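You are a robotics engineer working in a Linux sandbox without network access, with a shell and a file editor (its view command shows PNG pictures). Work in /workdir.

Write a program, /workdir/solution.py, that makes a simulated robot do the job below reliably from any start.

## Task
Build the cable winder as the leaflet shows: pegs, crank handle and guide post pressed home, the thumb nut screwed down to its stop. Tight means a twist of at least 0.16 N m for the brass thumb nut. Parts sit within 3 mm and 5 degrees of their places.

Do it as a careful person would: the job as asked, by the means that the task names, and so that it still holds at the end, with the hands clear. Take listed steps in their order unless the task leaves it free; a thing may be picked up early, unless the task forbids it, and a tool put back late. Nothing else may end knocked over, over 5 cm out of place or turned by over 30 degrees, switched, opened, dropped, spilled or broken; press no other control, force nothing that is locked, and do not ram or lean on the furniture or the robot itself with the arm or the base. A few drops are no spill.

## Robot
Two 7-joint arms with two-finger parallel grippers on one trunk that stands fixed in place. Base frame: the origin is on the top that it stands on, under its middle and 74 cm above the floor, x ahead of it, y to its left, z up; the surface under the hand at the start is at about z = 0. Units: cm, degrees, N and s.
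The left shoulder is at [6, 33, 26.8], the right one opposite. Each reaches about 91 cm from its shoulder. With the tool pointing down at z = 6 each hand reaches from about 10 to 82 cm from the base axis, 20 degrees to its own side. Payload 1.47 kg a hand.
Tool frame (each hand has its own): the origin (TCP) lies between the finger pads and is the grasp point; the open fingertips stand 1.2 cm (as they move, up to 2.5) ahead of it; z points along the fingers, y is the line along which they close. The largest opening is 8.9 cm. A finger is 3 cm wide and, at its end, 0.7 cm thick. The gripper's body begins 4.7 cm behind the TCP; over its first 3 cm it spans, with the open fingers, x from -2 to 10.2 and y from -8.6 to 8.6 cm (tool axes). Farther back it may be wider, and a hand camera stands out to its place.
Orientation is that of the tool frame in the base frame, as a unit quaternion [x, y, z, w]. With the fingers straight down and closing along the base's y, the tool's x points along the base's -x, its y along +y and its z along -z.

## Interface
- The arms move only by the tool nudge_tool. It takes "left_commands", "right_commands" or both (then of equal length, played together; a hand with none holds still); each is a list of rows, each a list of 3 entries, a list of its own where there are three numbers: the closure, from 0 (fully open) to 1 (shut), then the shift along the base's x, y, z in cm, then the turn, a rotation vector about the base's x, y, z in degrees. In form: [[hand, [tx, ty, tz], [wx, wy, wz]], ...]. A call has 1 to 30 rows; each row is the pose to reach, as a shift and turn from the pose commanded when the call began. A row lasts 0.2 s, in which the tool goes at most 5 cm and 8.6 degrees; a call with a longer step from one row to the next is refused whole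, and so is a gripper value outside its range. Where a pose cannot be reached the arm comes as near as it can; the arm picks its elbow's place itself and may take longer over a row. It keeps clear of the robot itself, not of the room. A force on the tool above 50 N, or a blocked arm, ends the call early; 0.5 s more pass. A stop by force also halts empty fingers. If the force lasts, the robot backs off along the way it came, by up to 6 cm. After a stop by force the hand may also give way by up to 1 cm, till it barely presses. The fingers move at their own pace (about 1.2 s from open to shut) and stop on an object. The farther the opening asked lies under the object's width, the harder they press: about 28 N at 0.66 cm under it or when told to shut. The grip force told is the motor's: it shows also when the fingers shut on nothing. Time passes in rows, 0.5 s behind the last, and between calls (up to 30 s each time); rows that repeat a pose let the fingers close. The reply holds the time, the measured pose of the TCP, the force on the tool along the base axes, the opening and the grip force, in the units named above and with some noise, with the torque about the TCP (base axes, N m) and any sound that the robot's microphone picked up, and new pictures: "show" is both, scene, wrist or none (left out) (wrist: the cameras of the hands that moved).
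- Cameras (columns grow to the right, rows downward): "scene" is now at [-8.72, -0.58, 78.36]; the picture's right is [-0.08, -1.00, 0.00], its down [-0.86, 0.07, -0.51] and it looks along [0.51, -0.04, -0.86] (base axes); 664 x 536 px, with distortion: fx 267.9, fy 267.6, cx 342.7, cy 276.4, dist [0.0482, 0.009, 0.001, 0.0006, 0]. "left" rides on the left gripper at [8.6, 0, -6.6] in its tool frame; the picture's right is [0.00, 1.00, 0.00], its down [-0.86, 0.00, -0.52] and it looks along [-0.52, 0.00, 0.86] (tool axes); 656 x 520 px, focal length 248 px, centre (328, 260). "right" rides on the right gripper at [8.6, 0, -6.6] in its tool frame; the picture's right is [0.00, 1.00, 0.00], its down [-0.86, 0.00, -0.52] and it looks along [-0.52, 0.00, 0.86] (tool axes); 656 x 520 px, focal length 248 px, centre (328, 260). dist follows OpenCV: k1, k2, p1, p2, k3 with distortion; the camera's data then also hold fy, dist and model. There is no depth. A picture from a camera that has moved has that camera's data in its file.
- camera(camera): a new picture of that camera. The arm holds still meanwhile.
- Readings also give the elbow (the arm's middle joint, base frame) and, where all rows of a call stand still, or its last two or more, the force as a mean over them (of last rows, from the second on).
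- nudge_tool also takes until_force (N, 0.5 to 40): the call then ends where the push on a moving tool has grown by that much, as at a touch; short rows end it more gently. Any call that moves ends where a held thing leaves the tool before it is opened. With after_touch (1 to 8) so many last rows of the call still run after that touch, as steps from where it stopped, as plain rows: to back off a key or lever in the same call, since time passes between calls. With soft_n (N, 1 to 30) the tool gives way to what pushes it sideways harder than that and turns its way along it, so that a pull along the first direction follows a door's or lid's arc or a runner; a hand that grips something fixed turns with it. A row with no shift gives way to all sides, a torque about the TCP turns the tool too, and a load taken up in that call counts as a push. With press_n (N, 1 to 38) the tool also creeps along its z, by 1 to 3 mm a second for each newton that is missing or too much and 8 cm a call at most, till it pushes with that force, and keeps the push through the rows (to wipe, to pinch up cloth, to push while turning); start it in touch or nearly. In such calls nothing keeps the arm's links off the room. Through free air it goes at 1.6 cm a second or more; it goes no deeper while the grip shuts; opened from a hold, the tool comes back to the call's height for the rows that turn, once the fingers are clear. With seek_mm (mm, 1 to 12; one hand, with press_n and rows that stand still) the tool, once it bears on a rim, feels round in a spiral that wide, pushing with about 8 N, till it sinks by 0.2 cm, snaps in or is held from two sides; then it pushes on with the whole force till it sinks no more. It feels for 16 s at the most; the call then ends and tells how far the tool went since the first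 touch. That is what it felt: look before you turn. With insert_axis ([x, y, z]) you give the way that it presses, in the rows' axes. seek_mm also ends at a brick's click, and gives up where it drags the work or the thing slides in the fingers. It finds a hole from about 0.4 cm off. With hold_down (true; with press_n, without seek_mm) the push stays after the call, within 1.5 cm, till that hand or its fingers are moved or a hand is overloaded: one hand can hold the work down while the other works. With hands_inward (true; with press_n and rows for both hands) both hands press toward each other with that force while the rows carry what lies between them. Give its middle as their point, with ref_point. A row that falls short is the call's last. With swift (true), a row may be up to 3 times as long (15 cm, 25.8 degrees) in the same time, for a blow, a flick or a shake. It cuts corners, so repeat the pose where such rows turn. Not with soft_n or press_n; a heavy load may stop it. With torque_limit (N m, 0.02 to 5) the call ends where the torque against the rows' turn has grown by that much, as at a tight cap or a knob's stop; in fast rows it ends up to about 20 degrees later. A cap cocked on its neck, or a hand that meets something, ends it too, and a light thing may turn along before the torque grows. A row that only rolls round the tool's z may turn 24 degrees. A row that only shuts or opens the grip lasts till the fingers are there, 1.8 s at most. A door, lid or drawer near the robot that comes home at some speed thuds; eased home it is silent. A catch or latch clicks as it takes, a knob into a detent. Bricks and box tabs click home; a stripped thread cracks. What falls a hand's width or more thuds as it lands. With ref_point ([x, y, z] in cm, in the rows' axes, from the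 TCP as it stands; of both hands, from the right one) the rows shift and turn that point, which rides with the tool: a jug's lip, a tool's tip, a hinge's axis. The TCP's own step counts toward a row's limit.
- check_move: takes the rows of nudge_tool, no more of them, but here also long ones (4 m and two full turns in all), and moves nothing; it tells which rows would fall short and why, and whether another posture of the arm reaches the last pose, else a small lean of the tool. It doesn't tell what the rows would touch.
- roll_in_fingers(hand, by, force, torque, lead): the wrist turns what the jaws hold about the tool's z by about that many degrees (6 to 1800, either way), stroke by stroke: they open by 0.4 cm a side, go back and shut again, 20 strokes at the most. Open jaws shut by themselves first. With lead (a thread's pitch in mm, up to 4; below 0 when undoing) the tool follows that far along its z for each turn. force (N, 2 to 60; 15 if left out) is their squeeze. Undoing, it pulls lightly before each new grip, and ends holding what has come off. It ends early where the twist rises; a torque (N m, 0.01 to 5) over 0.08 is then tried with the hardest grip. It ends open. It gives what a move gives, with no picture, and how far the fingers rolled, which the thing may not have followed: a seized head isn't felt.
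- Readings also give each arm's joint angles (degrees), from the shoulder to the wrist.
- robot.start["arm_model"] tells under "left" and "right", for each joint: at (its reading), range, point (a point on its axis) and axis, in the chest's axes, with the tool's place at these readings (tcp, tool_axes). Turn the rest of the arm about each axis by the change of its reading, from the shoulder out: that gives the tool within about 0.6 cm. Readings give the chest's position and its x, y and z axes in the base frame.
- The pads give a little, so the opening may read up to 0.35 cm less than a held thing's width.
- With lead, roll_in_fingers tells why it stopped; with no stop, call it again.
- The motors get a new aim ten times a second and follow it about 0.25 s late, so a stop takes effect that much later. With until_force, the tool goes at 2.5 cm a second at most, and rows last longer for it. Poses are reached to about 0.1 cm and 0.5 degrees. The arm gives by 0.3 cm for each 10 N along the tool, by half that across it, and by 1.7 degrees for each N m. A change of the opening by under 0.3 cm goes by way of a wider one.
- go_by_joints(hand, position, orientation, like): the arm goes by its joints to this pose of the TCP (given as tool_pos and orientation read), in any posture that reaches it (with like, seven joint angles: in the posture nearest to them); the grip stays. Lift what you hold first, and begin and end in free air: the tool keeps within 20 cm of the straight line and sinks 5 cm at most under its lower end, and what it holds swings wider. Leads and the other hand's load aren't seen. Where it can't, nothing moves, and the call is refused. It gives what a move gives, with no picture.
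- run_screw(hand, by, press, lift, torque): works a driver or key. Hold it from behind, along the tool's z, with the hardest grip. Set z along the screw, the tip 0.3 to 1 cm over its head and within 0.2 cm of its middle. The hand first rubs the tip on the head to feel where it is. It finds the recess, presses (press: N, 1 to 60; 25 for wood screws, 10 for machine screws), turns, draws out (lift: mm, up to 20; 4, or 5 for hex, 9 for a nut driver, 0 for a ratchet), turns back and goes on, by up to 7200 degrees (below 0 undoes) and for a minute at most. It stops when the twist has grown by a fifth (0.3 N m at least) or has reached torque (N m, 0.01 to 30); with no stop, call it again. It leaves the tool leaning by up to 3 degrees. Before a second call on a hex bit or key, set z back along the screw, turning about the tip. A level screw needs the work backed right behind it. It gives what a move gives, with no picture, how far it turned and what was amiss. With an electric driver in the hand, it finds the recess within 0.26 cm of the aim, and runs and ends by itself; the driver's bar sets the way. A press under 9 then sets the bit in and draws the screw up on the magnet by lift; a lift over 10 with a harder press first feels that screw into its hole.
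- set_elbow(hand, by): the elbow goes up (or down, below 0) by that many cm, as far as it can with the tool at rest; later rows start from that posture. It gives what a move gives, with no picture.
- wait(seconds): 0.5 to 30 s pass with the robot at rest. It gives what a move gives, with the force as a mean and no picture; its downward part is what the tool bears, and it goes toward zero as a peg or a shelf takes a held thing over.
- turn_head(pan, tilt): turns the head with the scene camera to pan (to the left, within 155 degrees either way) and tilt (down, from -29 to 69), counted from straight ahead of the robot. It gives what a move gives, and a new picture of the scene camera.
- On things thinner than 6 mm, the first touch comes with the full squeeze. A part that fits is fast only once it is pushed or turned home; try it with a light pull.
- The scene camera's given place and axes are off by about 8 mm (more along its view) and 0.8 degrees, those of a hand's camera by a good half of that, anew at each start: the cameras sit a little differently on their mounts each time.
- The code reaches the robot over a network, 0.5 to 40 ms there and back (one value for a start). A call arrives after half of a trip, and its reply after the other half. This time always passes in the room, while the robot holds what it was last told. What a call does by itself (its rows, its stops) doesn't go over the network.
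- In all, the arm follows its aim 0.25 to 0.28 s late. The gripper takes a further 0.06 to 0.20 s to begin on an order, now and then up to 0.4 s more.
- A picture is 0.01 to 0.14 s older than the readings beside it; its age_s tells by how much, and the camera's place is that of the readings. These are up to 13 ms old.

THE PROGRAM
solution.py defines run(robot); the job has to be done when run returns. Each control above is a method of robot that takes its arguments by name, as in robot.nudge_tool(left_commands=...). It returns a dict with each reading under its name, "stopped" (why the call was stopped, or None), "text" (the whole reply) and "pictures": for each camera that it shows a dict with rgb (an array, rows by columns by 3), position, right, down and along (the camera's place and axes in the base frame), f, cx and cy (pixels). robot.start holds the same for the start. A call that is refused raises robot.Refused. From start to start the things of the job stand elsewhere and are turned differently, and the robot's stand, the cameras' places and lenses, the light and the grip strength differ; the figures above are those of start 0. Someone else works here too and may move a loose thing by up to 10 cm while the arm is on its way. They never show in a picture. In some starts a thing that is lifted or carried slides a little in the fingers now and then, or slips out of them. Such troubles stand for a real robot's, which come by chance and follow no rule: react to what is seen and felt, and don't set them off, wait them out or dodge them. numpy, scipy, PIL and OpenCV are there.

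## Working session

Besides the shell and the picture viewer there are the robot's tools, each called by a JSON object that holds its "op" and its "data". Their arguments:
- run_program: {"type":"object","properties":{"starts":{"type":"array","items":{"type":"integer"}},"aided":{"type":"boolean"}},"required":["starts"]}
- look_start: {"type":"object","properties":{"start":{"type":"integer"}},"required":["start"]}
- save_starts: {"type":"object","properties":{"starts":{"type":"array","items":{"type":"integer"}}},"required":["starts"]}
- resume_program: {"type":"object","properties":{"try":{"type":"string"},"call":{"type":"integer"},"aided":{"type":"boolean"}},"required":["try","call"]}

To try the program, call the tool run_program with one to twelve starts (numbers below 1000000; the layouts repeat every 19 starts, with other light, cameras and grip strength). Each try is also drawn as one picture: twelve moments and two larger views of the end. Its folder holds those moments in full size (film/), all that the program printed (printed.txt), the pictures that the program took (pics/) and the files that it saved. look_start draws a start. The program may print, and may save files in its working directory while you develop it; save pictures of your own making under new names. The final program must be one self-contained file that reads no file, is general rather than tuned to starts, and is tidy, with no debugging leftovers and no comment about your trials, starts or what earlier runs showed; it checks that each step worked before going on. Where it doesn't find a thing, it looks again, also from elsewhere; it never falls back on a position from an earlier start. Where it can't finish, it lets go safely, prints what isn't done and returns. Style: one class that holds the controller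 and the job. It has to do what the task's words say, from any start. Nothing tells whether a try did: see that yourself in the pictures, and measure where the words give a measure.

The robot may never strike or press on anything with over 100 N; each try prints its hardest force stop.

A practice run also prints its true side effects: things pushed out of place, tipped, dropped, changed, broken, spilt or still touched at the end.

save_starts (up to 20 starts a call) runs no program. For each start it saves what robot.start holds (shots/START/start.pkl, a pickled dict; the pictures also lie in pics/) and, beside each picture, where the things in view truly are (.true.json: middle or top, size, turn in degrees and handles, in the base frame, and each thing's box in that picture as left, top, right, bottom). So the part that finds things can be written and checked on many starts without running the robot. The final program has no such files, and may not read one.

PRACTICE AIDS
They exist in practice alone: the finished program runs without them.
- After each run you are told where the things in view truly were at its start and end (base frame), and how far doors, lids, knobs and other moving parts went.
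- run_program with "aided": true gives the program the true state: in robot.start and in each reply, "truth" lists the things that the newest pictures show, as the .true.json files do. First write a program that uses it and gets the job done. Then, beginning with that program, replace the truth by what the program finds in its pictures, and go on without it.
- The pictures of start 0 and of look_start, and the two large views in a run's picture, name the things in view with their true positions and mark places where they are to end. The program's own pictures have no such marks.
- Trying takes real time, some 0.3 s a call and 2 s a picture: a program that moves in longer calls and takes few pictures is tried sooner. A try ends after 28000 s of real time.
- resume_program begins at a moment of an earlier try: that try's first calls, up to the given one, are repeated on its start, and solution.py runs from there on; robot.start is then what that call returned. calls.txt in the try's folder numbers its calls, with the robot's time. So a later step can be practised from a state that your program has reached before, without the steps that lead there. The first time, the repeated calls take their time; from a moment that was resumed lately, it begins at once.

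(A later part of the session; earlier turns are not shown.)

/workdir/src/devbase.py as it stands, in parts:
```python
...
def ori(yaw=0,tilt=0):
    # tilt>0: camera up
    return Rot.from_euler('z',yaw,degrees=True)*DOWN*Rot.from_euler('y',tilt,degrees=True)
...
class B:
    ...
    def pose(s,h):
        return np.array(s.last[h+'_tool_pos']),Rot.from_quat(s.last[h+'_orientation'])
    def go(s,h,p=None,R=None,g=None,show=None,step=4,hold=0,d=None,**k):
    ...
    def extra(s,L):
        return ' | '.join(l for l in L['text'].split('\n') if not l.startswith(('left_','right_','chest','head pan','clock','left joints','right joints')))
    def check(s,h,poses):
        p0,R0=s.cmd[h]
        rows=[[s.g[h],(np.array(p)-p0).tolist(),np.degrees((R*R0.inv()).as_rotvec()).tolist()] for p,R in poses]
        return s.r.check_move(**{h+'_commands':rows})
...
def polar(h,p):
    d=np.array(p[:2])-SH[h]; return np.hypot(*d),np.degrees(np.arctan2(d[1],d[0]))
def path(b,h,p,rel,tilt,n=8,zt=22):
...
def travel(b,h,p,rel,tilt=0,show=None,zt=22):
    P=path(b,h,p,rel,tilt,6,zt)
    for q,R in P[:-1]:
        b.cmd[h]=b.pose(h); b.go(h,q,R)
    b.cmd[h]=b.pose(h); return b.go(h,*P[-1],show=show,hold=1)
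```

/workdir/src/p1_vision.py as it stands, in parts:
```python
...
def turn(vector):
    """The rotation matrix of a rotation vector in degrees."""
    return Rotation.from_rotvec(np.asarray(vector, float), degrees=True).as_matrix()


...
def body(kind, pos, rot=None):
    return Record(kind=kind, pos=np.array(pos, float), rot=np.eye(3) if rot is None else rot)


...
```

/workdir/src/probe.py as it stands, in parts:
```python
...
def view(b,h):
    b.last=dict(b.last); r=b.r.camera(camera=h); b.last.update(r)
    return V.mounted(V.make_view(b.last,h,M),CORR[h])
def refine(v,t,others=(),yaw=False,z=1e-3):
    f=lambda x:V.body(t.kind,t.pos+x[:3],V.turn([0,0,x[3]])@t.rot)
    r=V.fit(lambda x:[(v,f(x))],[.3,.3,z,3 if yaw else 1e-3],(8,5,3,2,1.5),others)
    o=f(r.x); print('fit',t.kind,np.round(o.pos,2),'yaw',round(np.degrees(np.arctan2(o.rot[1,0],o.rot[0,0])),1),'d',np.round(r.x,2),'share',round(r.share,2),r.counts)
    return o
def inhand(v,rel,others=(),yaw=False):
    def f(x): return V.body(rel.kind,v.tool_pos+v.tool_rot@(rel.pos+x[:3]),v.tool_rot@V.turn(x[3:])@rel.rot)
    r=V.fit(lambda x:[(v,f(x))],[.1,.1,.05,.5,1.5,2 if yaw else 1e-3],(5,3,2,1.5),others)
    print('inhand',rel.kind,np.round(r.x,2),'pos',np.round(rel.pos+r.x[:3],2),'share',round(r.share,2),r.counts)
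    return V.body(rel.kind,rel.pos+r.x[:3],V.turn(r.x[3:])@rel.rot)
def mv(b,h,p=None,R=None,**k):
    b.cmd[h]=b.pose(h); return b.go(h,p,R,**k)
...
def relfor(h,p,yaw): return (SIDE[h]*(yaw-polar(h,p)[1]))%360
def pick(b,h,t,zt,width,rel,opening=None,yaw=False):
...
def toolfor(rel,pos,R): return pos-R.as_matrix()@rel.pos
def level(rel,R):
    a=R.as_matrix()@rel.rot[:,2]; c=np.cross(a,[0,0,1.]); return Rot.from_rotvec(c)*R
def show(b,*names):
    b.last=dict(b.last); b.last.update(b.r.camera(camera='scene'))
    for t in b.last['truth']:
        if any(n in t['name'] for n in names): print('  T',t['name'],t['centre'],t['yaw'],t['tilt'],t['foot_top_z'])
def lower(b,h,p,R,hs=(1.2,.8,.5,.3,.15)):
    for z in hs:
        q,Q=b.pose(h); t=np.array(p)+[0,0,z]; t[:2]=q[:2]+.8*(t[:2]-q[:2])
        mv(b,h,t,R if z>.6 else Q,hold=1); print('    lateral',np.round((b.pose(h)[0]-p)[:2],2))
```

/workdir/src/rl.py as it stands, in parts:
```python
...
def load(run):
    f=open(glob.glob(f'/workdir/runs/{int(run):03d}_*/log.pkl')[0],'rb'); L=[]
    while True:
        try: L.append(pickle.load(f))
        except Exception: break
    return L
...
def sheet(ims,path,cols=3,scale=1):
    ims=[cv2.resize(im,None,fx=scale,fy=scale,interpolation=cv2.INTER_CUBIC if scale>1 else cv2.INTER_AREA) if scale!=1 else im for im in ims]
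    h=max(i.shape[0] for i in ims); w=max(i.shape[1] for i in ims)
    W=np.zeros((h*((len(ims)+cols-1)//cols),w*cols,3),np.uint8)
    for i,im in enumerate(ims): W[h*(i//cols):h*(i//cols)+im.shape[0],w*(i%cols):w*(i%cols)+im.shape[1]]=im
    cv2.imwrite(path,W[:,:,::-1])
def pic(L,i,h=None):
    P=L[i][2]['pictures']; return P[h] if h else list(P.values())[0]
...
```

```bash
cd /workdir; cut -c1-190 runs/008_start0/printed.txt | sed 's/stopped in row \([0-9]*\).*/STOP \1/' | sed -n '8,12p;22,85p' | cut -c1-150; python3 - <<'E'
import sys; sys.path.insert(0,'src')
import rl,numpy as np
L=rl.load(8)
idx=[i for i,l in enumerate(L) if 'left' in l[2].get('pictures',{})]
print(idx)
rl.sheet([(255*(rl.pic(L,i,'left')['rgb'][130:400,190:470]/255.)**.8).astype(np.uint8) for i in idx[2:]],'v/a.png',4,1.4)
E
```

```text
ight_joint angles: [-38.0, -26.2, -6.5, 126.9, -3.2, 79.1, 3.3]
right_elbow: [-1.38, -28.01, 55.2]
right hand out of reach, approached as far as the arm can: row 1
chest position: [-0.0, -0.01, 26.81]
chest axes: [[1.0, 0.0001, 0.0], [-0.0001, 1.0, 0.0], [0.0, 0.0, 1.0]]
17 left [33.42 13.2   7.8 ] [33.46, 13.13, 7.9] F [0.0, 0.1, -0.1] T [-0.01, 0.01, 0.01] w 4.27 0.0  
18 left [33.42 13.2   7.8 ] [33.44, 13.23, 7.67] F [-0.2, 0.6, -0.1] T [-0.02, 0.01, -0.01] w 4.27 0.1  
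19 left [33.42 13.2   3.8 ] [33.3, 13.35, 3.78] F [0.1, 0.5, -0.1] T [0.0, 0.01, 0.01] w 4.27 0.0  
20 left [33.42 13.2   3.8 ] [33.49, 13.16, 3.78] F [0.1, -0.3, 0.3] T [-0.01, 0.0, 0.0] w 4.27 0.1  
21 left [33.42 13.2   3.8 ] [33.48, 13.19, 3.77] F [0.2, 0.8, -0.2] T [-0.03, -0.01, 0.01] w 4.27 0.0  
22 left [33.42 13.2   3.8 ] [33.37, 13.14, 3.88] F [0.0, 0.3, 0.6] T [0.04, 0.03, 0.01] w 4.27 0.1  
23 left [33.42 13.2   3.8 ] [33.39, 13.28, 3.77] F [0.5, 0.1, 0.1] T [0.0, -0.01, -0.02] w 4.27 0.0  
24 left [33.39 13.28  3.77] [33.39, 13.28, 3.77] F [-0.3, 1.7, 0.0] T [0.06, -0.01, 0.03] w 2.13 28.0  
expected [0.07 0.05 3.77]
25 left [33.39 13.28  6.77] [33.44, 13.2, 6.75] F [0.1, -0.1, -0.6] T [-0.01, -0.02, -0.05] w 2.13 26.8  
inhand yellow [-0.   -0.05 -0.02  0.07  0.1   0.31] pos [ 0.07 -0.    3.75] share 0.82 [243]
27 left [33.44 13.2  17.75] [33.4, 13.21, 17.7] F [-0.6, -0.6, -0.5] T [-0.02, 0.02, 0.02] w 2.13 27.3  
28 left [33.85 10.83 17.92] [33.95, 10.78, 17.92] F [-0.1, 0.6, -0.2] T [-0.02, 0.04, 0.04] w 2.13 27.4  
29 left [34.14  8.37 18.13] [34.13, 8.4, 18.2] F [0.0, 0.4, -1.1] T [0.03, -0.02, 0.0] w 2.13 27.3  
30 left [34.25  5.83 18.35] [34.19, 5.85, 18.49] F [-0.1, -0.4, -1.0] T [0.0, -0.01, -0.02] w 2.13 26.8  
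31 left [34.19  3.23 18.57] [34.16, 3.24, 18.49] F [0.0, 0.1, -0.8] T [0.04, 0.0, -0.02] w 2.13 27.1  
32 left [33.94  0.59 18.78] [33.98, 0.54, 18.84] F [-0.8, 0.2, -0.7] T [0.03, -0.03, 0.04] w 2.13 27.1  
33 left [33.5 -2.1 19. ] [33.52, -1.94, 18.88] F [-0.2, 0.1, -1.8] T [0.02, -0.01, 0.05] w 2.13 27.9  
34 left [33.5 -2.1 17. ] [33.49, -2.16, 17.1] F [-0.3, -0.4, -1.0] T [-0.02, 0.0, -0.01] w 2.13 27.5  
inhand yellow [ 0.    0.01 -0.01 -0.01 -0.03 -0.04] pos [0.07 0.01 3.75] share 0.81 [243]
fit blue [33.51 -2.13  3.  ] yaw 69.6 d [-0.03 -0.01  0.    0.6 ] share 0.9 [114]
fit foot [33.5 -2.1  0. ] yaw -105.1 d [-0.04  0.02  0.   -0.07] share 0.91 [94]
36 left [33.49 -2.06 16.35] [33.49, -2.05, 16.3] F [-0.6, 0.5, -0.8] T [-0.03, 0.03, -0.01] w 2.13 27.3  
    lateral [-0.   -0.02]
37 left [33.49 -2.04 15.85] [33.48, -1.93, 15.9] F [-0.1, 0.0, -1.4] T [0.01, -0.02, 0.0] w 2.13 27.7  
    lateral [-0.01  0.1 ]
inhand yellow [-0.    0.    0.    0.11 -0.09 -0.07] pos [0.07 0.01 3.75] share 0.88 [242]
39 left [33.49 -2.04 14.75] [33.46, -2.1, 14.65] F [0.7, 0.8, -0.9] T [0.04, -0.08, -0.04] w 2.13 26.7  
40 left [33.49 -2.04 13.75] [33.47, -2.12, 13.78] F [0.7, -0.4, 0.1] T [0.02, -0.04, 0.0] w 2.13 27.2  
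41 left [33.49 -2.04 12.75] [33.52, -2.02, 12.73] F [0.7, -0.3, -0.2] T [-0.02, -0.03, -0.03] w 2.13 26.8  
42 left [33.49 -2.04 12.15] [33.49, -2.03, 12.19] F [2.8, -2.4, -0.5] T [-0.06, -0.06, -0.01] w 2.13 26.7  
43 left [33.49 -2.04 11.75] [33.49, -2.08, 11.77] F [3.6, -0.4, 0.0] T [-0.01, -0.11, -0.01] w 2.13 26.7  
44 left [33.49 -2.04 11.35] [33.49, -2.05, 11.38] F [0.3, 0.3, 3.4] T [0.0, -0.02, 0.03] w 2.13 26.8  
45 left [33.49 -2.04 10.75] [33.47, -2.06, 11.37] F [-1.0, 0.0, 0.6] T [-0.01, 0.0, 0.01] w 2.13 26.2 STOP 3
46 left [33.47 -2.06 11.37] [33.52, -2.09, 11.36] F [-3.5, 3.0, 9.9] T [0.01, 0.14, -0.03] w 2.13 27.2  
48 left [33.52 -2.09 11.36] [33.5, -2.08, 11.37] F [-0.5, -0.4, 0.3] T [-0.03, -0.02, 0.01] w 3.55 0.0  
49 left [33.5  -2.08 19.37] [33.31, -2.2, 18.77] F [-1.2, 0.0, -1.2] T [-0.03, 0.02, 0.01] w 3.51 0.2  
  T winder foot [32.9, -4.5, 5.8] -105.0 0 [0.0, 11.6]
  T blue disc [33.5, -2.2, 4.6] 68.0 0 [3.0, 6.2]
  T yellow disc [33.5, -2.1, 8.9] -112.0 0 [7.6, 10.1]
  T winding peg [32.4, -4.9, 5.9] 147.0 0 [3.2, 8.5]
  T winding peg [34.7, 0.6, 5.9] 47.0 0 [3.2, 8.5]
  T winding peg [30.8, -1.0, 5.9] 177.0 0 [3.2, 8.5]
  T winding peg [19.5, -30.3, 2.7] 29.0 0 [0.0, 5.3]
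51 left [34.34  3.25 18.81] [34.4, 3.39, 18.88] F [-0.8, 0.8, 0.5] T [-0.02, 0.01, 0.04] w 4.92 0.0  
52 left [34.58  8.52 18.85] [34.66, 8.61, 18.81] F [0.2, 0.6, -0.2] T [-0.06, 0.04, 0.0] w 4.92 0.0  
53 left [34.06 13.51 18.88] [33.9, 13.44, 18.93] F [-0.5, -0.2, 0.3] T [-0.07, 0.04, -0.01] w 4.96 0.1  
54 left [32.86 18.12 18.92] [32.89, 18.12, 18.79] F [-0.1, 0.2, 0.3] T [0.02, -0.01, -0.02] w 4.92 0.2  
55 left [31.05 22.28 18.96] [30.96, 22.21, 19.2] F [-0.5, 0.6, -0.7] T [-0.03, 0.02, -0.04] w 4.92 0.0  
56 left [28.7 25.9 19. ] [28.81, 25.96, 18.85] F [0.3, 0.0, -1.0] T [-0.02, 0.03, 0.02] w 4.92 0.1  
57 left [28.7  25.9   9.85] [28.76, 25.92, 10.02] F [0.6, -1.5, -0.2] T [0.0, -0.01, -0.05] w 4.92 0.0  
fit nut [28.64 25.92 -0.  ] yaw 0.0 d [-0.06  0.02 -0.    0.  ] share 0.88 [86]
59 left [28.64 25.92  6.85] [28.54, 25.93, 6.93] F [-0.8, 0.3, -0.7] T [-0.01, -0.01, 0.03] w 4.92 0.0  
60 left [28.64 25.92  6.85] [28.74, 25.95, 6.75] F [1.0, 0.6, -0.8] T [0.02, 0.0, -0.01] w 4.92 0.0  
61 left [28.64 25.92  2.85] [28.67, 25.91, 2.76] F [0.2, -0.3, -1.5] T [0.01, -0.02, 0.0] w 4.92 0.0  
62 left [28.64 25.92  2.85] [28.78, 25.94, 2.85] F [-0.1, -0.9, -1.2] T [0.01, -0.04, 0.0] w 4.92 0.1  
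63 left [28.64 25.92  2.85] [28.59, 25.8, 2.87] F [-0.8, -0.1, -0.2] T [0.03, 0.0, -0.02] w 4.92 0.1  
64 left [28.64 25.92  2.85] [28.59, 26.05, 2.82] F [-0.4, 0.4, 0.3] T [-0.01, 0.01, 0.01] w 4.92 0.1  
65 left [28.64 25.92  2.85] [28.69, 25.81, 2.84] F [0.2, 0.0, -0.6] T [0.0, 0.04, 0.0] w 4.92 0.1  
66 left [28.69 25.81  2.84] [28.68, 25.85, 2.84] F [-1.2, -0.6, 0.3] T [0.0, 0.03, -0.03] w 2.94 27.8  
expected [-0.07 -0.01  2.84]
67 left [28.68 25.85  5.84] [28.76, 25.97, 5.88] F [0.7, 0.6, -1.0] T [0.0, 0.0, 0.01] w 2.94 27.3  
inhand nut [-0.03  0.02  0.01 -0.06  0.64  0.  ] pos [-0.1   0.01  2.85] share 0.95 [86]
69 left [28.76 25.97 16.88] [28.52, 26.17, 16.88] F [-0.3, 0.6, -0.3] T [-0.05, -0.01, -0.05] w 2.94 27.5  
[16, 26, 35, 38, 47, 49, 58, 68, 77, 83, 85]
```

View /workdir/v/a.png

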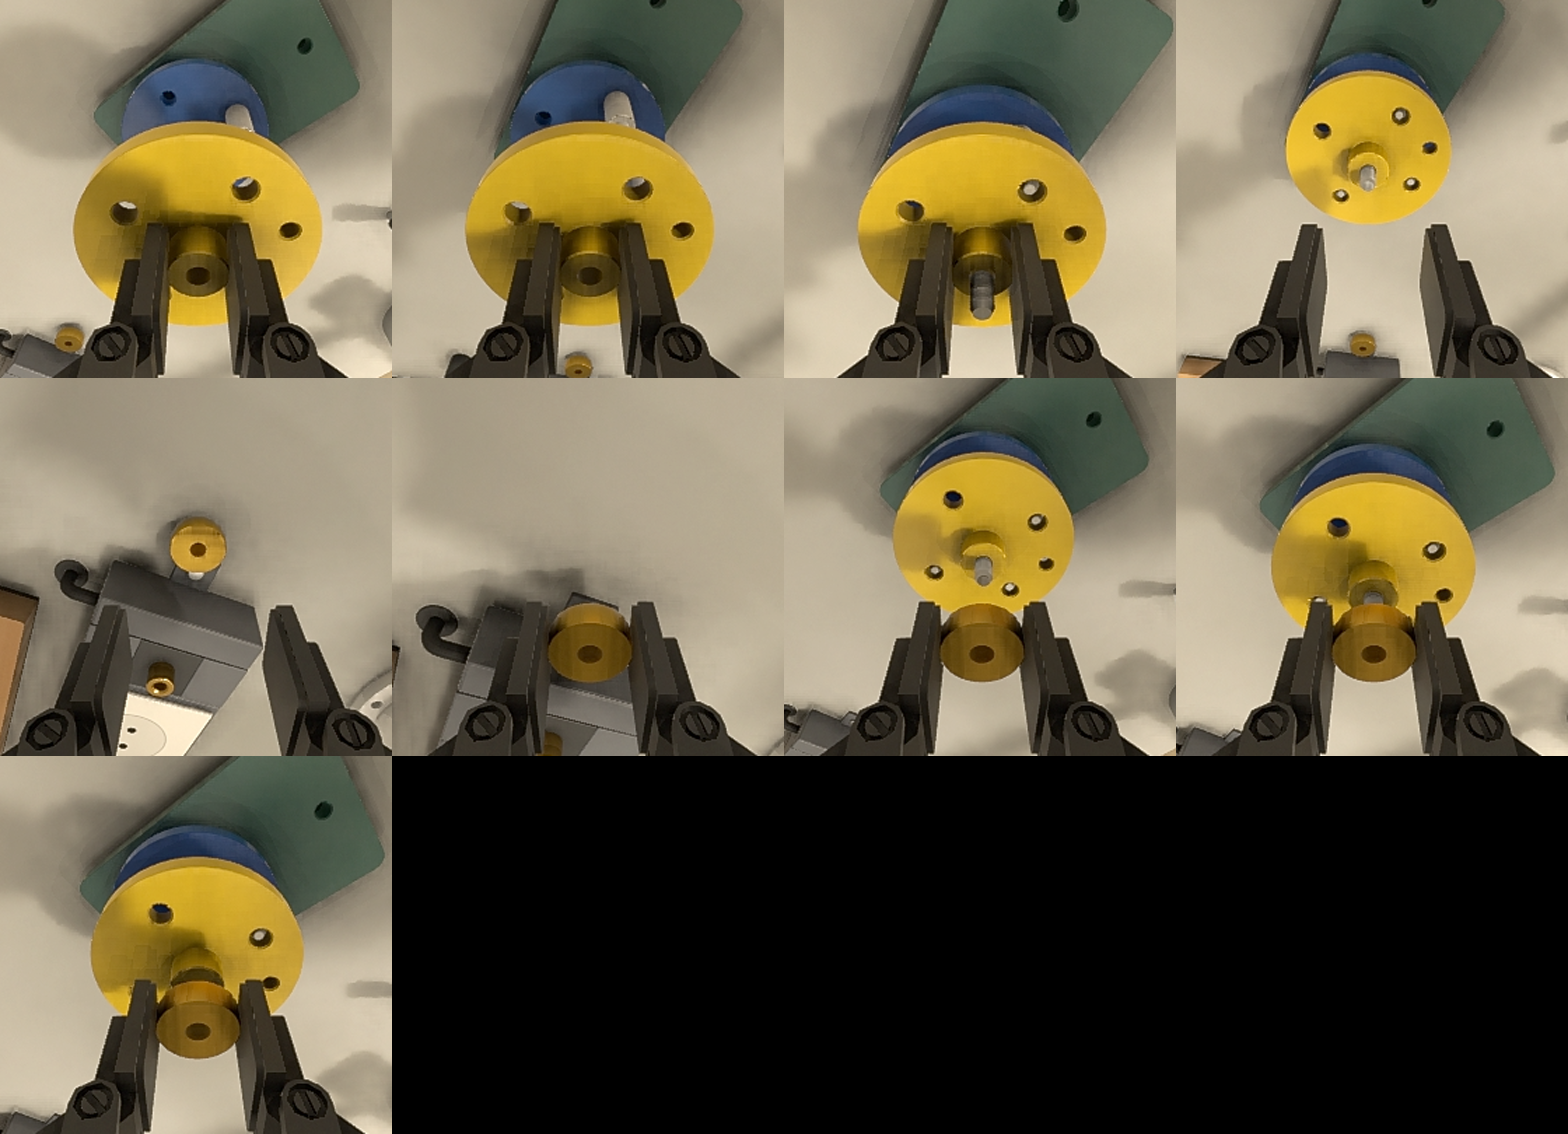

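```bash
cd /workdir; tail -1 runs/008_start0/calls.txt | cut -c1-200; cat > solution.py <<'E'
import sys; sys.path.insert(0,'/workdir/src')
from probe import *
def run(robot):
    b=B(robot); h='left'; b.g={'left':1-2.1/8.9,'right':.7}
    for i in range(8):
        b.last=r=b.r.roll_in_fingers(hand=h,by=360,force=15,torque=.22,lead=1.25)
        print(r['clock'],r['left_tool_pos'],r['left_wrist_force'],r['left_wrist_torque'],r['left_grip_width'],r['left_joint angles'][6],b.extra(r),[ (k,r[k]) for k in r if 'roll' in k or 'turn' in k])
        view(b,h); show(b,'nut','yellow','foot')
        if r['stopped']: break
E
```

```text
374 392.3 s camera
```

{"op": "resume_program", "data": {"try": "008_start0", "call": 374, "aided": true}}

```text
start 0: the program ran to its end; ended at 575 s after 21 calls; force stops 0; side effects: none; picture: runs/009_start0/film.png
truly, at the start (base frame, cm): winder foot middle [32.9, -4.5, 5.8], turned -105.0 degrees; orange bearing ring middle [21.5, 5.0, 0.6], turned -130.0 degrees; blue disc middle [18.6, 13.9, 1.6], turned 94.0 degrees; yellow disc middle [33.5, 13.2, 1.3], turned -67.0 degrees; winding peg middle [15.9, -20.3, 2.7], turned 177.0 degrees; winding peg middle [39.0, -16.5, 2.7], turned 4.0 degrees; winding peg middle [21.9, -21.5, 2.7], turned -85.0 degrees; winding peg middle [19.5, -30.3, 2.7], turned 29.0 degrees; brass thumb nut middle [28.7, 25.9, 0.7], turned 137.0 degrees; red crank handle middle [39.2, -31.5, 2.7], turned 130.0 degrees; black guide post middle [14.7, -5.5, 3.6], turned 97.0 degrees; peg block middle [31.5, -24.5, 0.9], turned -90.0 degrees; cable winder leaflet middle [61.3, -5.7, 13.3], turned -89.0 degrees; black fuse cap middle [41.5, 28.5, 1.3], turned 90.0 degrees;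 ceramic fuse middle [42.8, 35.5, 2.0], turned 90.0 degrees; light switch rocker middle [73.5, -47.0, 45.3], turned to 7.0 degrees (shut -7.0, open 7.0)
truly, at the end (base frame, cm): winder foot middle [32.9, -4.5, 5.8], turned -105.0 degrees; blue disc middle [33.5, -2.2, 4.6], turned 66.0 degrees; yellow disc middle [33.5, -2.2, 8.9], turned -114.0 degrees; winding peg middle [32.4, -4.9, 5.9], turned 146.0 degrees; winding peg middle [34.7, 0.6, 5.9], turned 45.0 degrees; winding peg middle [19.5, -30.3, 2.7], turned 29.0 degrees; brass thumb nut middle [33.5, -2.1, 10.9], turned 157.0 degrees; red crank handle middle [39.2, -31.5, 2.7], turned 130.0 degrees; black guide post middle [14.7, -5.5, 3.6], turned 97.0 degrees; peg block middle [31.5, -24.5, 0.9], turned -90.0 degrees; cable winder leaflet middle [61.3, -5.7, 13.3], turned -89.0 degrees; black fuse cap middle [41.5, 28.5, 1.3], turned 90.0 degrees; ceramic fuse middle [42.8, 35.5, 2.0], turned 90.0 degrees
truly, parts that move: light switch rocker turns from -7 (shut) to 7 (open) degrees: 7 at the start, 7 to 7 on the way, 7 at the end
412.2 [33.56, -2.16, 14.08] [0.0, -0.4, 0.5] [-0.01, -0.04, -0.02] 4.47 -155.1 fingers rolled: 360.0 | strokes: 3 [('fingers rolled', 360.0)]
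  T winder foot [32.9, -4.4, 5.8] -105.0 0 [0.0, 11.6]
  T yellow disc [33.5, -2.2, 8.9] -114.0 0 [7.6, 10.1]
  T brass thumb nut [33.5, -2.1, 11.6] -173.0 0 [10.9, 12.3]
440.1 [33.5, -2.12, 13.94] [1.0, 0.2, 0.7] [0.0, 0.01, -0.01] 4.38 -154.4 fingers rolled: 360.0 | strokes: 3 [('fingers rolled', 360.0)]
  T winder foot [32.9, -4.4, 5.8] -105.0 0 [0.0, 11.6]
  T yellow disc [33.5, -2.2, 8.9] -114.0 0 [7.6, 10.1]
  T brass thumb nut [33.5, -2.1, 11.4] -173.0 0 [10.7, 12.1]
468.4 [33.53, -2.18, 13.82] [-0.2, -0.1, -0.1] [0.02, 0.0, 0.02] 4.38 -154.6 fingers rolled: 360.0 | strokes: 3 [('fingers rolled', 360.0)]
  T winder foot [32.9, -4.4, 5.8] -105.0 0 [0.0, 11.6]
  T yellow disc [33.5, -2.2, 8.9] -114.0 0 [7.6, 10.1]
  T brass thumb nut [33.5, -2.1, 11.3] -173.0 0 [10.6, 12.0]
496.6 [33.52, -2.15, 13.66] [-0.3, -0.4, -0.4] [0.02, 0.0, 0.0] 4.38 -154.6 fingers rolled: 360.0 | strokes: 3 [('fingers rolled', 360.0)]
  T winder foot [32.9, -4.4, 5.8] -105.0 0 [0.0, 11.6]
  T yellow disc [33.5, -2.2, 8.9] -114.0 0 [7.6, 10.1]
  T brass thumb nut [33.5, -2.1, 11.2] -173.0 0 [10.5, 11.9]
524.9 [33.56, -2.18, 13.51] [-0.4, -0.5, -0.5] [0.0, 0.03, -0.03] 4.38 -155.3 fingers rolled: 360.0 | strokes: 3 [('fingers rolled', 360.0)]
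  T winder foot [32.9, -4.4, 5.8] -105.0 0 [0.0, 11.6]
  T yellow disc [33.5, -2.2, 8.9] -114.0 0 [7.6, 10.1]
  T brass thumb nut [33.5, -2.1, 11.1] -173.0 0 [10.4, 11.8]
553.1 [33.52, -2.15, 13.45] [-0.3, 0.0, 0.2] [0.01, -0.04, 0.01] 4.38 -155.7 fingers rolled: 360.0 | strokes: 3 [('fingers rolled', 360.0)]
  T winder foot [32.9, -4.5, 5.8] -105.0 0 [0.0, 11.6]
  T yellow disc [33.5, -2.2, 8.9] -114.0 0 [7.6, 10.1]
  T brass thumb nut [33.5, -2.1, 10.9] -174.0 0 [10.2, 11.6]
574.5 [33.52, -2.14, 13.43] [-0.8, 0.4, -0.1] [0.0, -0.02, 0.02] 4.38 -3.3 fingers rolled: 21.0 | strokes: 2 | stopped: the twist at the wrist rose to the torque asked for [('fingers rolled', 21.0)]
  T winder foot [32.9, -4.5, 5.8] -105.0 0 [0.0, 11.6]
  T yellow disc [33.5, -2.2, 8.9] -114.0 0 [7.6, 10.1]
  T brass thumb nut [33.5, -2.1, 10.9] 157.0 0 [10.2, 11.6]
```

```bash
cd /workdir; tail -1 runs/009_start0/calls.txt | cut -c1-200; cat > solution.py <<'E'
import sys; sys.path.insert(0,'/workdir/src')
from probe import *
def run(robot):
    b=B(robot); h='left'; b.g={'left':.5,'right':.7}
    mv(b,h,d=[0,0,8]); travel(b,h,[30,58,32],180)
    h='right'
    foot=V.body('foot',[33.54,-2.12,0],V.turn([0,0,-105]))
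    yel=V.body('yellow',[33.54,-2.12,7.6],V.turn([0,0,-114]))
    nut=V.body('nut',[33.54,-2.12,10.2])
    for kind,p,r,zt,w,base,hole in [('handle',[39.2,-31.5,0],180,5.3,1.58,yel,[2.44,-2.44,1.01]),('post',[14.7,-5.5,0],110,7.0,1.78,foot,[8.5,0,1.62])]:
        rel=pick(b,h,V.body(kind,p),zt,w,r,3.6)
        mv(b,h,[p[0],p[1],21])
        H=base.pos+base.rot@hole
        out=np.degrees(np.arctan2(*(H-base.pos)[1::-1]))
        r=relfor(h,H,out+180); print('rel',r)
        travel(b,h,H+[0,0,12],r,zt=21)
        v=view(b,h); rel=inhand(v,rel); base=refine(v,base,yaw=True,others=[foot,nut,yel])
        H=base.pos+base.rot@hole
        R=level(rel,ori(polar(h,H)[1]-r))
        lower(b,h,toolfor(rel,H,R),R,(1.2,.8))
        v=view(b,h); rel=inhand(v,rel); base=refine(v,base,yaw=True,others=[foot,nut,yel]); H=base.pos+base.rot@hole
        lower(b,h,toolfor(rel,H,R),R,(.5,.3,.15))
        b.cmd[h]=b.pose(h)
        for k in range(16):
            L=b.go(h,d=[0,0,-.15],hold=3)
            if L[h+'_wrist_force'][2]>20: break
        v=view(b,h); inhand(v,rel)
        mv(b,h,d=[0,0,.5],hold=2,step=.1)
        mv(b,h,g=1-3.2/8.9,hold=3)
        mv(b,h,d=[0,0,11],show='wrist')
        show(b,'handle','foot','post','yellow')
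    b.g={'left':.8,'right':.8}
    travel(b,'right',[33,-12,28],180,zt=28)
    travel(b,'left',[33,14,28],180,zt=28)
    for yaw,tilt in ((90,-90),(90,-60),(90,-45),(-90,45),(-90,90),(0,0)):
        print(yaw,tilt,b.check('right',[([33,-12,28],ori(yaw,0)),([33,-5,26],ori(yaw,tilt))])['text'][:300])
    for y in (8,4,0,-4,-8,-12):
        b.cmd['left']=b.pose('left')
        print(y,b.check('left',[([33,y,28],b.pose('left')[1])])['text'][:300])
E
```

```text
395 574.5 s camera
```

{"op": "resume_program", "data": {"try": "009_start0", "call": 395, "aided": true}}

```text
start 0: the program ran to its end; ended at 716 s after 139 calls; force stops 0; side effects: none; picture: runs/010_start0/film.png
truly, at the start (base frame, cm): winder foot middle [32.9, -4.5, 5.8], turned -105.0 degrees; orange bearing ring middle [21.5, 5.0, 0.6], turned -130.0 degrees; blue disc middle [18.6, 13.9, 1.6], turned 94.0 degrees; yellow disc middle [33.5, 13.2, 1.3], turned -67.0 degrees; winding peg middle [15.9, -20.3, 2.7], turned 177.0 degrees; winding peg middle [39.0, -16.5, 2.7], turned 4.0 degrees; winding peg middle [21.9, -21.5, 2.7], turned -85.0 degrees; winding peg middle [19.5, -30.3, 2.7], turned 29.0 degrees; brass thumb nut middle [28.7, 25.9, 0.7], turned 137.0 degrees; red crank handle middle [39.2, -31.5, 2.7], turned 130.0 degrees; black guide post middle [14.7, -5.5, 3.6], turned 97.0 degrees; peg block middle [31.5, -24.5, 0.9], turned -90.0 degrees; cable winder leaflet middle [61.3, -5.7, 13.3], turned -89.0 degrees; black fuse cap middle [41.5, 28.5, 1.3], turned 90.0 degrees; ceramic fuse middle [42.8, 35.5, 2.0], turned 90.0 degrees; light switch rocker middle [73.5, -47.0, 45.3], turned to 7.0 degrees (shut -7.0, open 7.0)
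truly, at the end (base frame, cm): winder foot middle [32.9, -4.4, 5.8], turned -105.0 degrees; blue disc middle [33.6, -2.1, 4.6], turned 64.0 degrees; yellow disc middle [33.6, -2.1, 8.9], turned -116.0 degrees; winding peg middle [32.3, -4.8, 5.9], turned 143.0 degrees; winding peg middle [34.9, 0.6, 5.9], turned 43.0 degrees; winding peg middle [30.9, -0.8, 5.8], turned 173.0 degrees; winding peg middle [19.5, -30.3, 2.7], turned 29.0 degrees; brass thumb nut middle [33.5, -2.1, 10.9], turned 157.0 degrees; red crank handle middle [30.4, -3.2, 10.4], turned -34.0 degrees; black guide post middle [31.4, -10.2, 4.2], turned -151.0 degrees; peg block middle [31.5, -24.5, 0.9], turned -90.0 degrees; black fuse cap middle [41.5, 28.5, 1.3], turned 90.0 degrees; cable winder leaflet middle [61.3, -5.7, 13.3], turned -89.0 degrees; ceramic fuse middle [42.8, 35.5, 2.0], turned 90.0 degrees; green blanking plug middle [39.8, 42.0, 2.4], turned 90.0 degrees; purple cell middle [43.9, 41.5, 3.5], turned -90.0 degrees
truly, parts that move: light switch rocker turns from -7 (shut) to 7 (open) degrees: 7 at the start, 7 to 7 on the way, 7 at the end
0.02, -0.01, -0.02] w 3.17 0.0  
  T winder foot [32.9, -4.4, 5.8] -105.0 0 [0.0, 11.6]
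  T yellow disc [33.6, -2.1, 8.9] -116.0 0 [7.6, 10.1]
  T red crank handle [30.4, -3.2, 10.4] -34.0 2 [7.7, 13.1]
  T black guide post [31.4, -10.2, 4.2] -151.0 0 [0.6, 7.7]
114 right [ 31.36 -10.54  20.  ] [31.61, -10.51, 19.9] F [-0.5, 0.2, -0.7] T [-0.02, 0.0, 0.0] w 1.76 0.1  
115 right [ 31.69 -10.82  21.6 ] [31.71, -10.89, 21.62] F [-0.1, 0.2, -0.3] T [0.0, 0.02, -0.01] w 1.76 0.0  
116 right [ 32.02 -11.11  23.2 ] [31.99, -11.12, 23.13] F [0.4, 0.4, 0.3] T [0.01, 0.01, -0.01] w 1.76 0.1  
117 right [ 32.35 -11.4   24.8 ] [32.29, -11.3, 24.83] F [-0.4, -0.2, -0.2] T [0.03, -0.02, 0.01] w 1.76 0.0  
118 right [ 32.68 -11.7   26.4 ] [32.65, -11.82, 26.4] F [-1.2, 0.4, 0.8] T [-0.01, -0.01, 0.0] w 1.76 0.1  
119 right [ 33. -12.  28.] [33.14, -11.9, 27.93] F [-0.6, 0.1, -0.5] T [0.02, -0.01, 0.0] w 1.76 0.0  
120 right [ 33. -12.  28.] [33.04, -12.0, 27.91] F [-0.4, 0.5, -0.4] T [0.01, 0.02, -0.06] w 1.76 0.0  
121 left [34.9  51.52 31.32] [35.13, 51.62, 31.42] F [-0.3, 0.1, -0.2] T [-0.02, -0.02, 0.02] w 1.79 0.0  
122 left [38.19 44.15 30.66] [38.15, 44.12, 30.59] F [0.6, -0.3, -0.5] T [-0.02, 0.02, 0.02] w 1.79 0.0  
123 left [39.64 36.26 29.99] [39.44, 36.31, 30.07] F [0.0, -0.7, 1.3] T [0.03, 0.01, -0.01] w 1.79 0.0  
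124 left [39.21 28.32 29.33] [39.19, 28.36, 29.31] F [0.1, 0.4, -0.1] T [0.02, -0.02, -0.02] w 1.79 0.1  
125 left [36.95 20.76 28.66] [36.95, 20.63, 28.71] F [0.9, -0.5, -0.3] T [0.01, 0.01, -0.01] w 1.79 0.0  
126 left [33. 14. 28.] [32.93, 13.81, 27.96] F [-0.7, 0.4, -0.1] T [0.02, 0.01, -0.02] w 1.79 0.1  
127 left [33. 14. 28.] [33.08, 14.14, 27.96] F [0.7, 0.1, 0.3] T [-0.03, 0.02, -0.02] w 1.79 0.1  
90 -90 every row is in reach
90 -60 every row is in reach
90 -45 every row is in reach
-90 45 every row is in reach
-90 90 every row is in reach
0 0 every row is in reach
8 every row is in reach
4 every row is in reach
0 every row is in reach
-4 every row is in reach
-8 left hand would fall short: row 1 (row 1: the arm would meet the other arm; short by 3.9 cm and 0.0 degrees; no clear posture reaches the last pose from here; it does with the tool turned by [-15.0, -3.0, 0.0] degrees about the base axes)
-12 left hand would fall short: row 1 (row 1: the arm would meet the other arm; short by 7.9 cm and 0.0 degrees; no clear posture reaches the last pose from here; it does with the tool turned by [-17.0, -25.0, 0.0] degrees about the base axes)
```

```bash
cd /workdir; cut -c1-190 runs/010_start0/printed.txt | sed 's/stopped in row \([0-9]*\).*/STOP \1/' | awk '/inhand|fit|T [a-z]|lateral|rel|heard|STOP|reach/ || ($1>=37 && $1<=57) || ($1>=92 && $1<=111)' | cut -c1-140 | head -100; python3 - <<'E'
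import sys; sys.path.insert(0,'src')
import rl,numpy as np
L=rl.load(10)
idx=[i for i,l in enumerate(L) if 'right' in l[2].get('pictures',{})]
print(idx)
rl.sheet([(255*(rl.pic(L,i,'right')['rgb'][130:400,190:470]/255.)**.8).astype(np.uint8) for i in idx[-10:]],'v/a.png',5,1.1)
E
```

```text
fit handle [ 39.22 -31.46  -0.  ] yaw 0.0 d [ 0.02  0.04 -0.    0.  ] share 0.92 [76]
inhand handle [-0.05  0.01 -0.   -0.   -0.39 -0.  ] pos [-0.06 -0.02  5.33] share 0.83 [83]
rel 29.635612090433177
inhand handle [-0.   -0.02  0.01 -0.1  -0.06 -0.  ] pos [-0.07 -0.04  5.34] share 0.86 [83]
fit yellow [33.58 -2.18  7.6 ] yaw -114.2 d [ 0.04 -0.06 -0.   -0.2 ] share 0.91 [188]
    lateral [-0.07 -0.07]
37 right [30.32 -3.41 14.75] [30.41, -3.39, 14.86] F [-0.2, -0.1, 0.3] T [-0.02, 0.0, 0.01] w 1.57 19.7  
    lateral [0.07 0.01]
inhand handle [ 0.    0.02  0.01 -0.08 -0.05 -0.  ] pos [-0.07 -0.01  5.35] share 0.77 [83]
fit yellow [33.54 -2.2   7.6 ] yaw -114.4 d [-0.04 -0.02  0.   -0.18] share 0.88 [155]
39 right [30.32 -3.42 14.46] [30.24, -3.38, 14.46] F [0.4, -0.1, -0.2] T [0.01, 0.0, -0.01] w 1.57 19.4  
    lateral [-0.06  0.05]
40 right [30.29 -3.42 14.26] [30.27, -3.41, 14.32] F [0.3, 0.8, 0.6] T [-0.01, 0.01, -0.05] w 1.57 18.5  
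    lateral [-0.03  0.02]
41 right [30.29 -3.43 14.11] [30.36, -3.42, 14.07] F [0.1, 0.1, -0.5] T [0.0, 0.03, 0.01] w 1.57 19.0  
    lateral [0.06 0.01]
42 right [30.36 -3.42 13.92] [30.39, -3.41, 13.97] F [0.7, 0.9, 0.3] T [0.04, -0.06, 0.01] w 1.57 19.0  
43 right [30.36 -3.42 13.77] [30.39, -3.42, 13.91] F [0.3, -0.2, 0.8] T [0.01, 0.0, 0.02] w 1.57 19.5  
44 right [30.36 -3.42 13.62] [30.38, -3.4, 13.77] F [-0.9, 0.1, 2.4] T [0.01, 0.02, 0.0] w 1.57 19.2  
45 right [30.36 -3.42 13.47] [30.4, -3.36, 13.67] F [-0.7, 0.9, 3.0] T [-0.07, 0.01, -0.01] w 1.57 19.6  
46 right [30.36 -3.42 13.32] [30.41, -3.33, 13.59] F [-1.3, -1.5, 3.7] T [-0.02, 0.07, 0.0] w 1.57 19.5  
47 right [30.36 -3.42 13.17] [30.42, -3.39, 13.53] F [-0.7, 0.4, 5.4] T [-0.05, 0.03, -0.01] w 1.57 19.1  
48 right [30.36 -3.42 13.02] [30.42, -3.37, 13.45] F [-1.3, -0.4, 7.4] T [-0.04, 0.09, 0.02] w 1.57 19.7  
49 right [30.36 -3.42 12.87] [30.4, -3.33, 13.35] F [-0.4, -0.5, 8.3] T [-0.02, 0.0, -0.06] w 1.57 18.9  
50 right [30.36 -3.42 12.72] [30.4, -3.31, 13.19] F [-0.4, -0.3, 7.3] T [0.02, 0.01, 0.03] w 1.57 18.5  
51 right [30.36 -3.42 12.57] [30.43, -3.31, 12.96] F [-0.9, -0.8, 7.2] T [-0.04, 0.07, 0.02] w 1.57 18.9  heard: snap
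52 right [30.36 -3.42 12.42] [30.44, -3.31, 12.95] F [-1.8, -1.5, 8.8] T [-0.04, 0.06, -0.02] w 1.57 19.1  
53 right [30.36 -3.42 12.27] [30.42, -3.27, 12.93] F [-2.2, -2.9, 12.4] T [-0.07, 0.04, -0.02] w 1.57 19.1  
54 right [30.36 -3.42 12.12] [30.44, -3.27, 12.91] F [-4.1, -2.1, 13.4] T [-0.02, 0.14, 0.02] w 1.57 18.7  
55 right [30.36 -3.42 11.97] [30.49, -3.23, 12.89] F [-3.9, -2.8, 15.6] T [-0.09, 0.1, -0.01] w 1.57 19.2  
56 right [30.36 -3.42 11.82] [30.54, -3.15, 12.76] F [-3.0, -1.5, 18.6] T [-0.06, 0.04, -0.06] w 1.57 18.7  
57 right [30.36 -3.42 11.67] [30.54, -3.14, 12.71] F [-1.8, -2.0, 16.6] T [-0.07, 0.03, -0.04] w 1.57 18.6  
inhand handle [-0.07 -0.06 -0.04  0.14  1.76  0.  ] pos [-0.14 -0.07  5.31] share 0.7 [71]
  T winder foot [32.9, -4.4, 5.8] -105.0 0 [0.0, 11.6]
  T yellow disc [33.6, -2.1, 8.9] -116.0 0 [7.6, 10.2]
  T red crank handle [30.4, -3.2, 10.4] -34.0 2 [7.7, 13.1]
  T black guide post [14.7, -5.5, 3.6] 97.0 0 [0.0, 7.1]
fit post [14.74 -5.51 -0.  ] yaw 0.0 d [ 0.04 -0.01 -0.    0.  ] share 1.0 [101]
inhand post [-0.05 -0.14 -0.    0.17  0.02 -0.  ] pos [ 0.   -0.03  7.01] share 0.96 [120]
rel 326.8163581394837
inhand post [-0.02  0.   -0.   -0.07  0.28  0.  ] pos [-0.01 -0.02  7.01] share 0.87 [119]
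fit foot [33.61 -2.02  0.  ] yaw -105.2 d [ 0.07  0.1   0.   -0.22] share 0.86 [118]
    lateral [ 0.04 -0.07]
    lateral [0.   0.01]
inhand post [-0.01  0.01  0.    0.11 -0.12 -0.  ] pos [-0.02 -0.02  7.01] share 0.88 [119]
fit foot [33.56 -1.99  0.  ] yaw -105.1 d [-0.05  0.03  0.    0.17] share 0.75 [106]
93 right [ 31.31 -10.3    9.13] [31.34, -10.29, 9.24] F [-0.8, 0.5, 0.1] T [-0.02, -0.06, -0.03] w 1.82 22.1  
    lateral [0.03 0.01]
94 right [ 31.31 -10.3    8.93] [31.24, -10.39, 8.92] F [-0.2, 0.1, 0.0] T [-0.01, 0.0, 0.04] w 1.82 21.6  
    lateral [-0.07 -0.09]
95 right [ 31.29 -10.32   8.78] [31.31, -10.27, 8.74] F [-0.3, -0.4, -0.7] T [-0.01, -0.05, -0.01] w 1.82 21.4  
    lateral [0.   0.03]
96 right [ 31.31 -10.27   8.59] [31.34, -10.27, 8.64] F [0.3, -0.5, 1.3] T [-0.04, -0.04, 0.02] w 1.82 21.9  
97 right [ 31.31 -10.27   8.44] [31.29, -10.26, 8.52] F [2.0, 0.0, 1.7] T [-0.02, -0.15, 0.0] w 1.82 22.0  
98 right [ 31.31 -10.27   8.29] [31.3, -10.29, 8.39] F [1.7, 0.0, 3.6] T [-0.04, -0.1, -0.01] w 1.82 21.7  
99 right [ 31.31 -10.27   8.14] [31.32, -10.26, 8.19] F [-0.2, 1.2, 4.9] T [-0.04, -0.04, -0.03] w 1.82 21.8  
100 right [ 31.31 -10.27   7.99] [31.3, -10.26, 8.12] F [1.6, -0.8, 6.9] T [-0.08, -0.11, 0.01] w 1.82 22.0  
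101 right [ 31.31 -10.27   7.84] [31.36, -10.28, 8.06] F [-1.0, -1.0, 8.2] T [-0.04, 0.03, -0.03] w 1.82 21.2  
102 right [ 31.31 -10.27   7.69] [31.36, -10.28, 7.97] F [-1.4, -1.2, 10.2] T [-0.1, 0.1, 0.03] w 1.82 21.7  
103 right [ 31.31 -10.27   7.54] [31.37, -10.26, 7.72] F [-0.8, -0.6, 8.7] T [-0.09, 0.07, 0.03] w 1.82 21.8  heard: snap
104 right [ 31.31 -10.27   7.39] [31.36, -10.28, 7.58] F [-1.0, -1.0, 7.4] T [-0.08, -0.01, -0.02] w 1.82 21.6  
105 right [ 31.31 -10.27   7.24] [31.36, -10.28, 7.57] F [-1.7, -1.4, 12.2] T [-0.11, 0.13, 0.02] w 1.82 21.8  
106 right [ 31.31 -10.27   7.09] [31.38, -10.27, 7.57] F [-3.2, -2.7, 14.8] T [-0.13, 0.12, 0.03] w 1.82 21.9  
107 right [ 31.31 -10.27   6.94] [31.41, -10.24, 7.55] F [-3.9, -2.1, 19.1] T [-0.11, 0.15, 0.0] w 1.82 22.2  
108 right [ 31.31 -10.27   6.79] [31.41, -10.23, 7.53] F [-3.0, -1.1, 21.4] T [-0.03, 0.14, -0.02] w 1.82 21.7  
inhand post [ 0.06  0.03  0.01 -0.21  0.67  0.  ] pos [0.04 0.02 7.02] share 0.82 [119]
110 right [ 31.41 -10.23   8.03] [31.36, -10.24, 7.53] F [0.7, 0.0, 7.9] T [0.02, -0.05, 0.01] w 1.82 21.4  
111 right [ 31.36 -10.24   7.53] [31.35, -10.25, 7.53] F [0.5, 0.2, -0.6] T [0.01, -0.03, -0.02] w 3.17 0.1  
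  T winder foot [32.9, -4.4, 5.8] -105.0 0 [0.0, 11.6]
  T yellow disc [33.6, -2.1, 8.9] -116.0 0 [7.6, 10.1]
  T red crank handle [30.4, -3.2, 10.4] -34.0 2 [7.7, 13.1]
  T black guide post [31.4, -10.2, 4.2] -151.0 0 [0.6, 7.7]
90 -90 every row is in reach
90 -60 every row is in reach
90 -45 every row is in reach
-90 45 every row is in reach
-90 90 every row is in reach
0 0 every row is in reach
8 every row is in reach
4 every row is in reach
0 every row is in reach
-4 every row is in reach
-8 left hand would fall short: row 1 (row 1: the arm would meet the other arm; short by 3.9 cm and 0.0 degrees; no clear posture reaches the
-12 left hand would fall short: row 1 (row 1: the arm would meet the other arm; short by 7.9 cm and 0.0 degrees; no clear posture reaches th
[16, 26, 35, 38, 58, 61, 70, 80, 89, 92, 109, 112]
```

View /workdir/v/a.png

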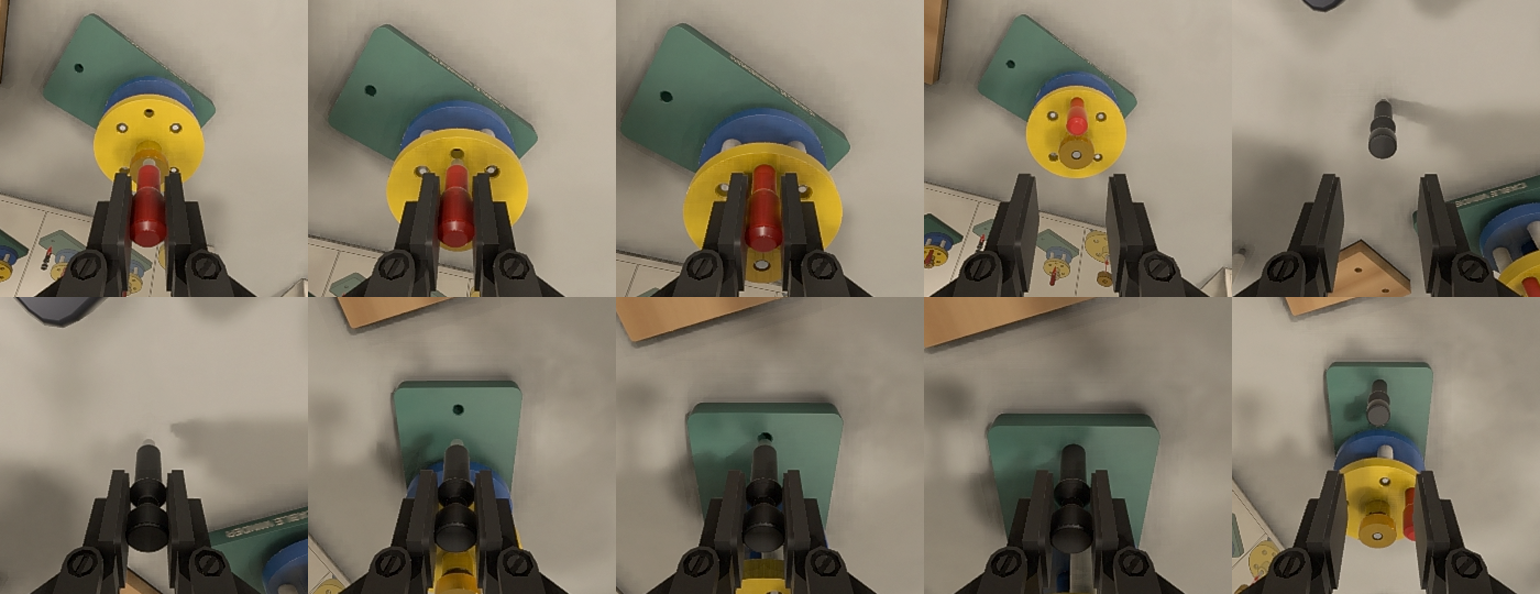

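```bash
cd /workdir; python3 - <<'E'
import sys; sys.path.insert(0,'src')
import rl,numpy as np,pickle
ims=[]
for s in range(19):
    d=pickle.load(open(f'shots/{s}/start.pkl','rb')); ims.append(d['pictures']['right']['rgb'])
rl.sheet(ims,'v/a.png',5,.55)
L=rl.load(5)
idx=[i for i,l in enumerate(L) if 'left' in l[2].get('pictures',{})]
print(idx)
rl.sheet([rl.pic(L,i,'left')['rgb'] for i in idx[1:5]],'v/b.png',2,1.2)
E
```

```text
[0, 14, 21, 35, 42]
```

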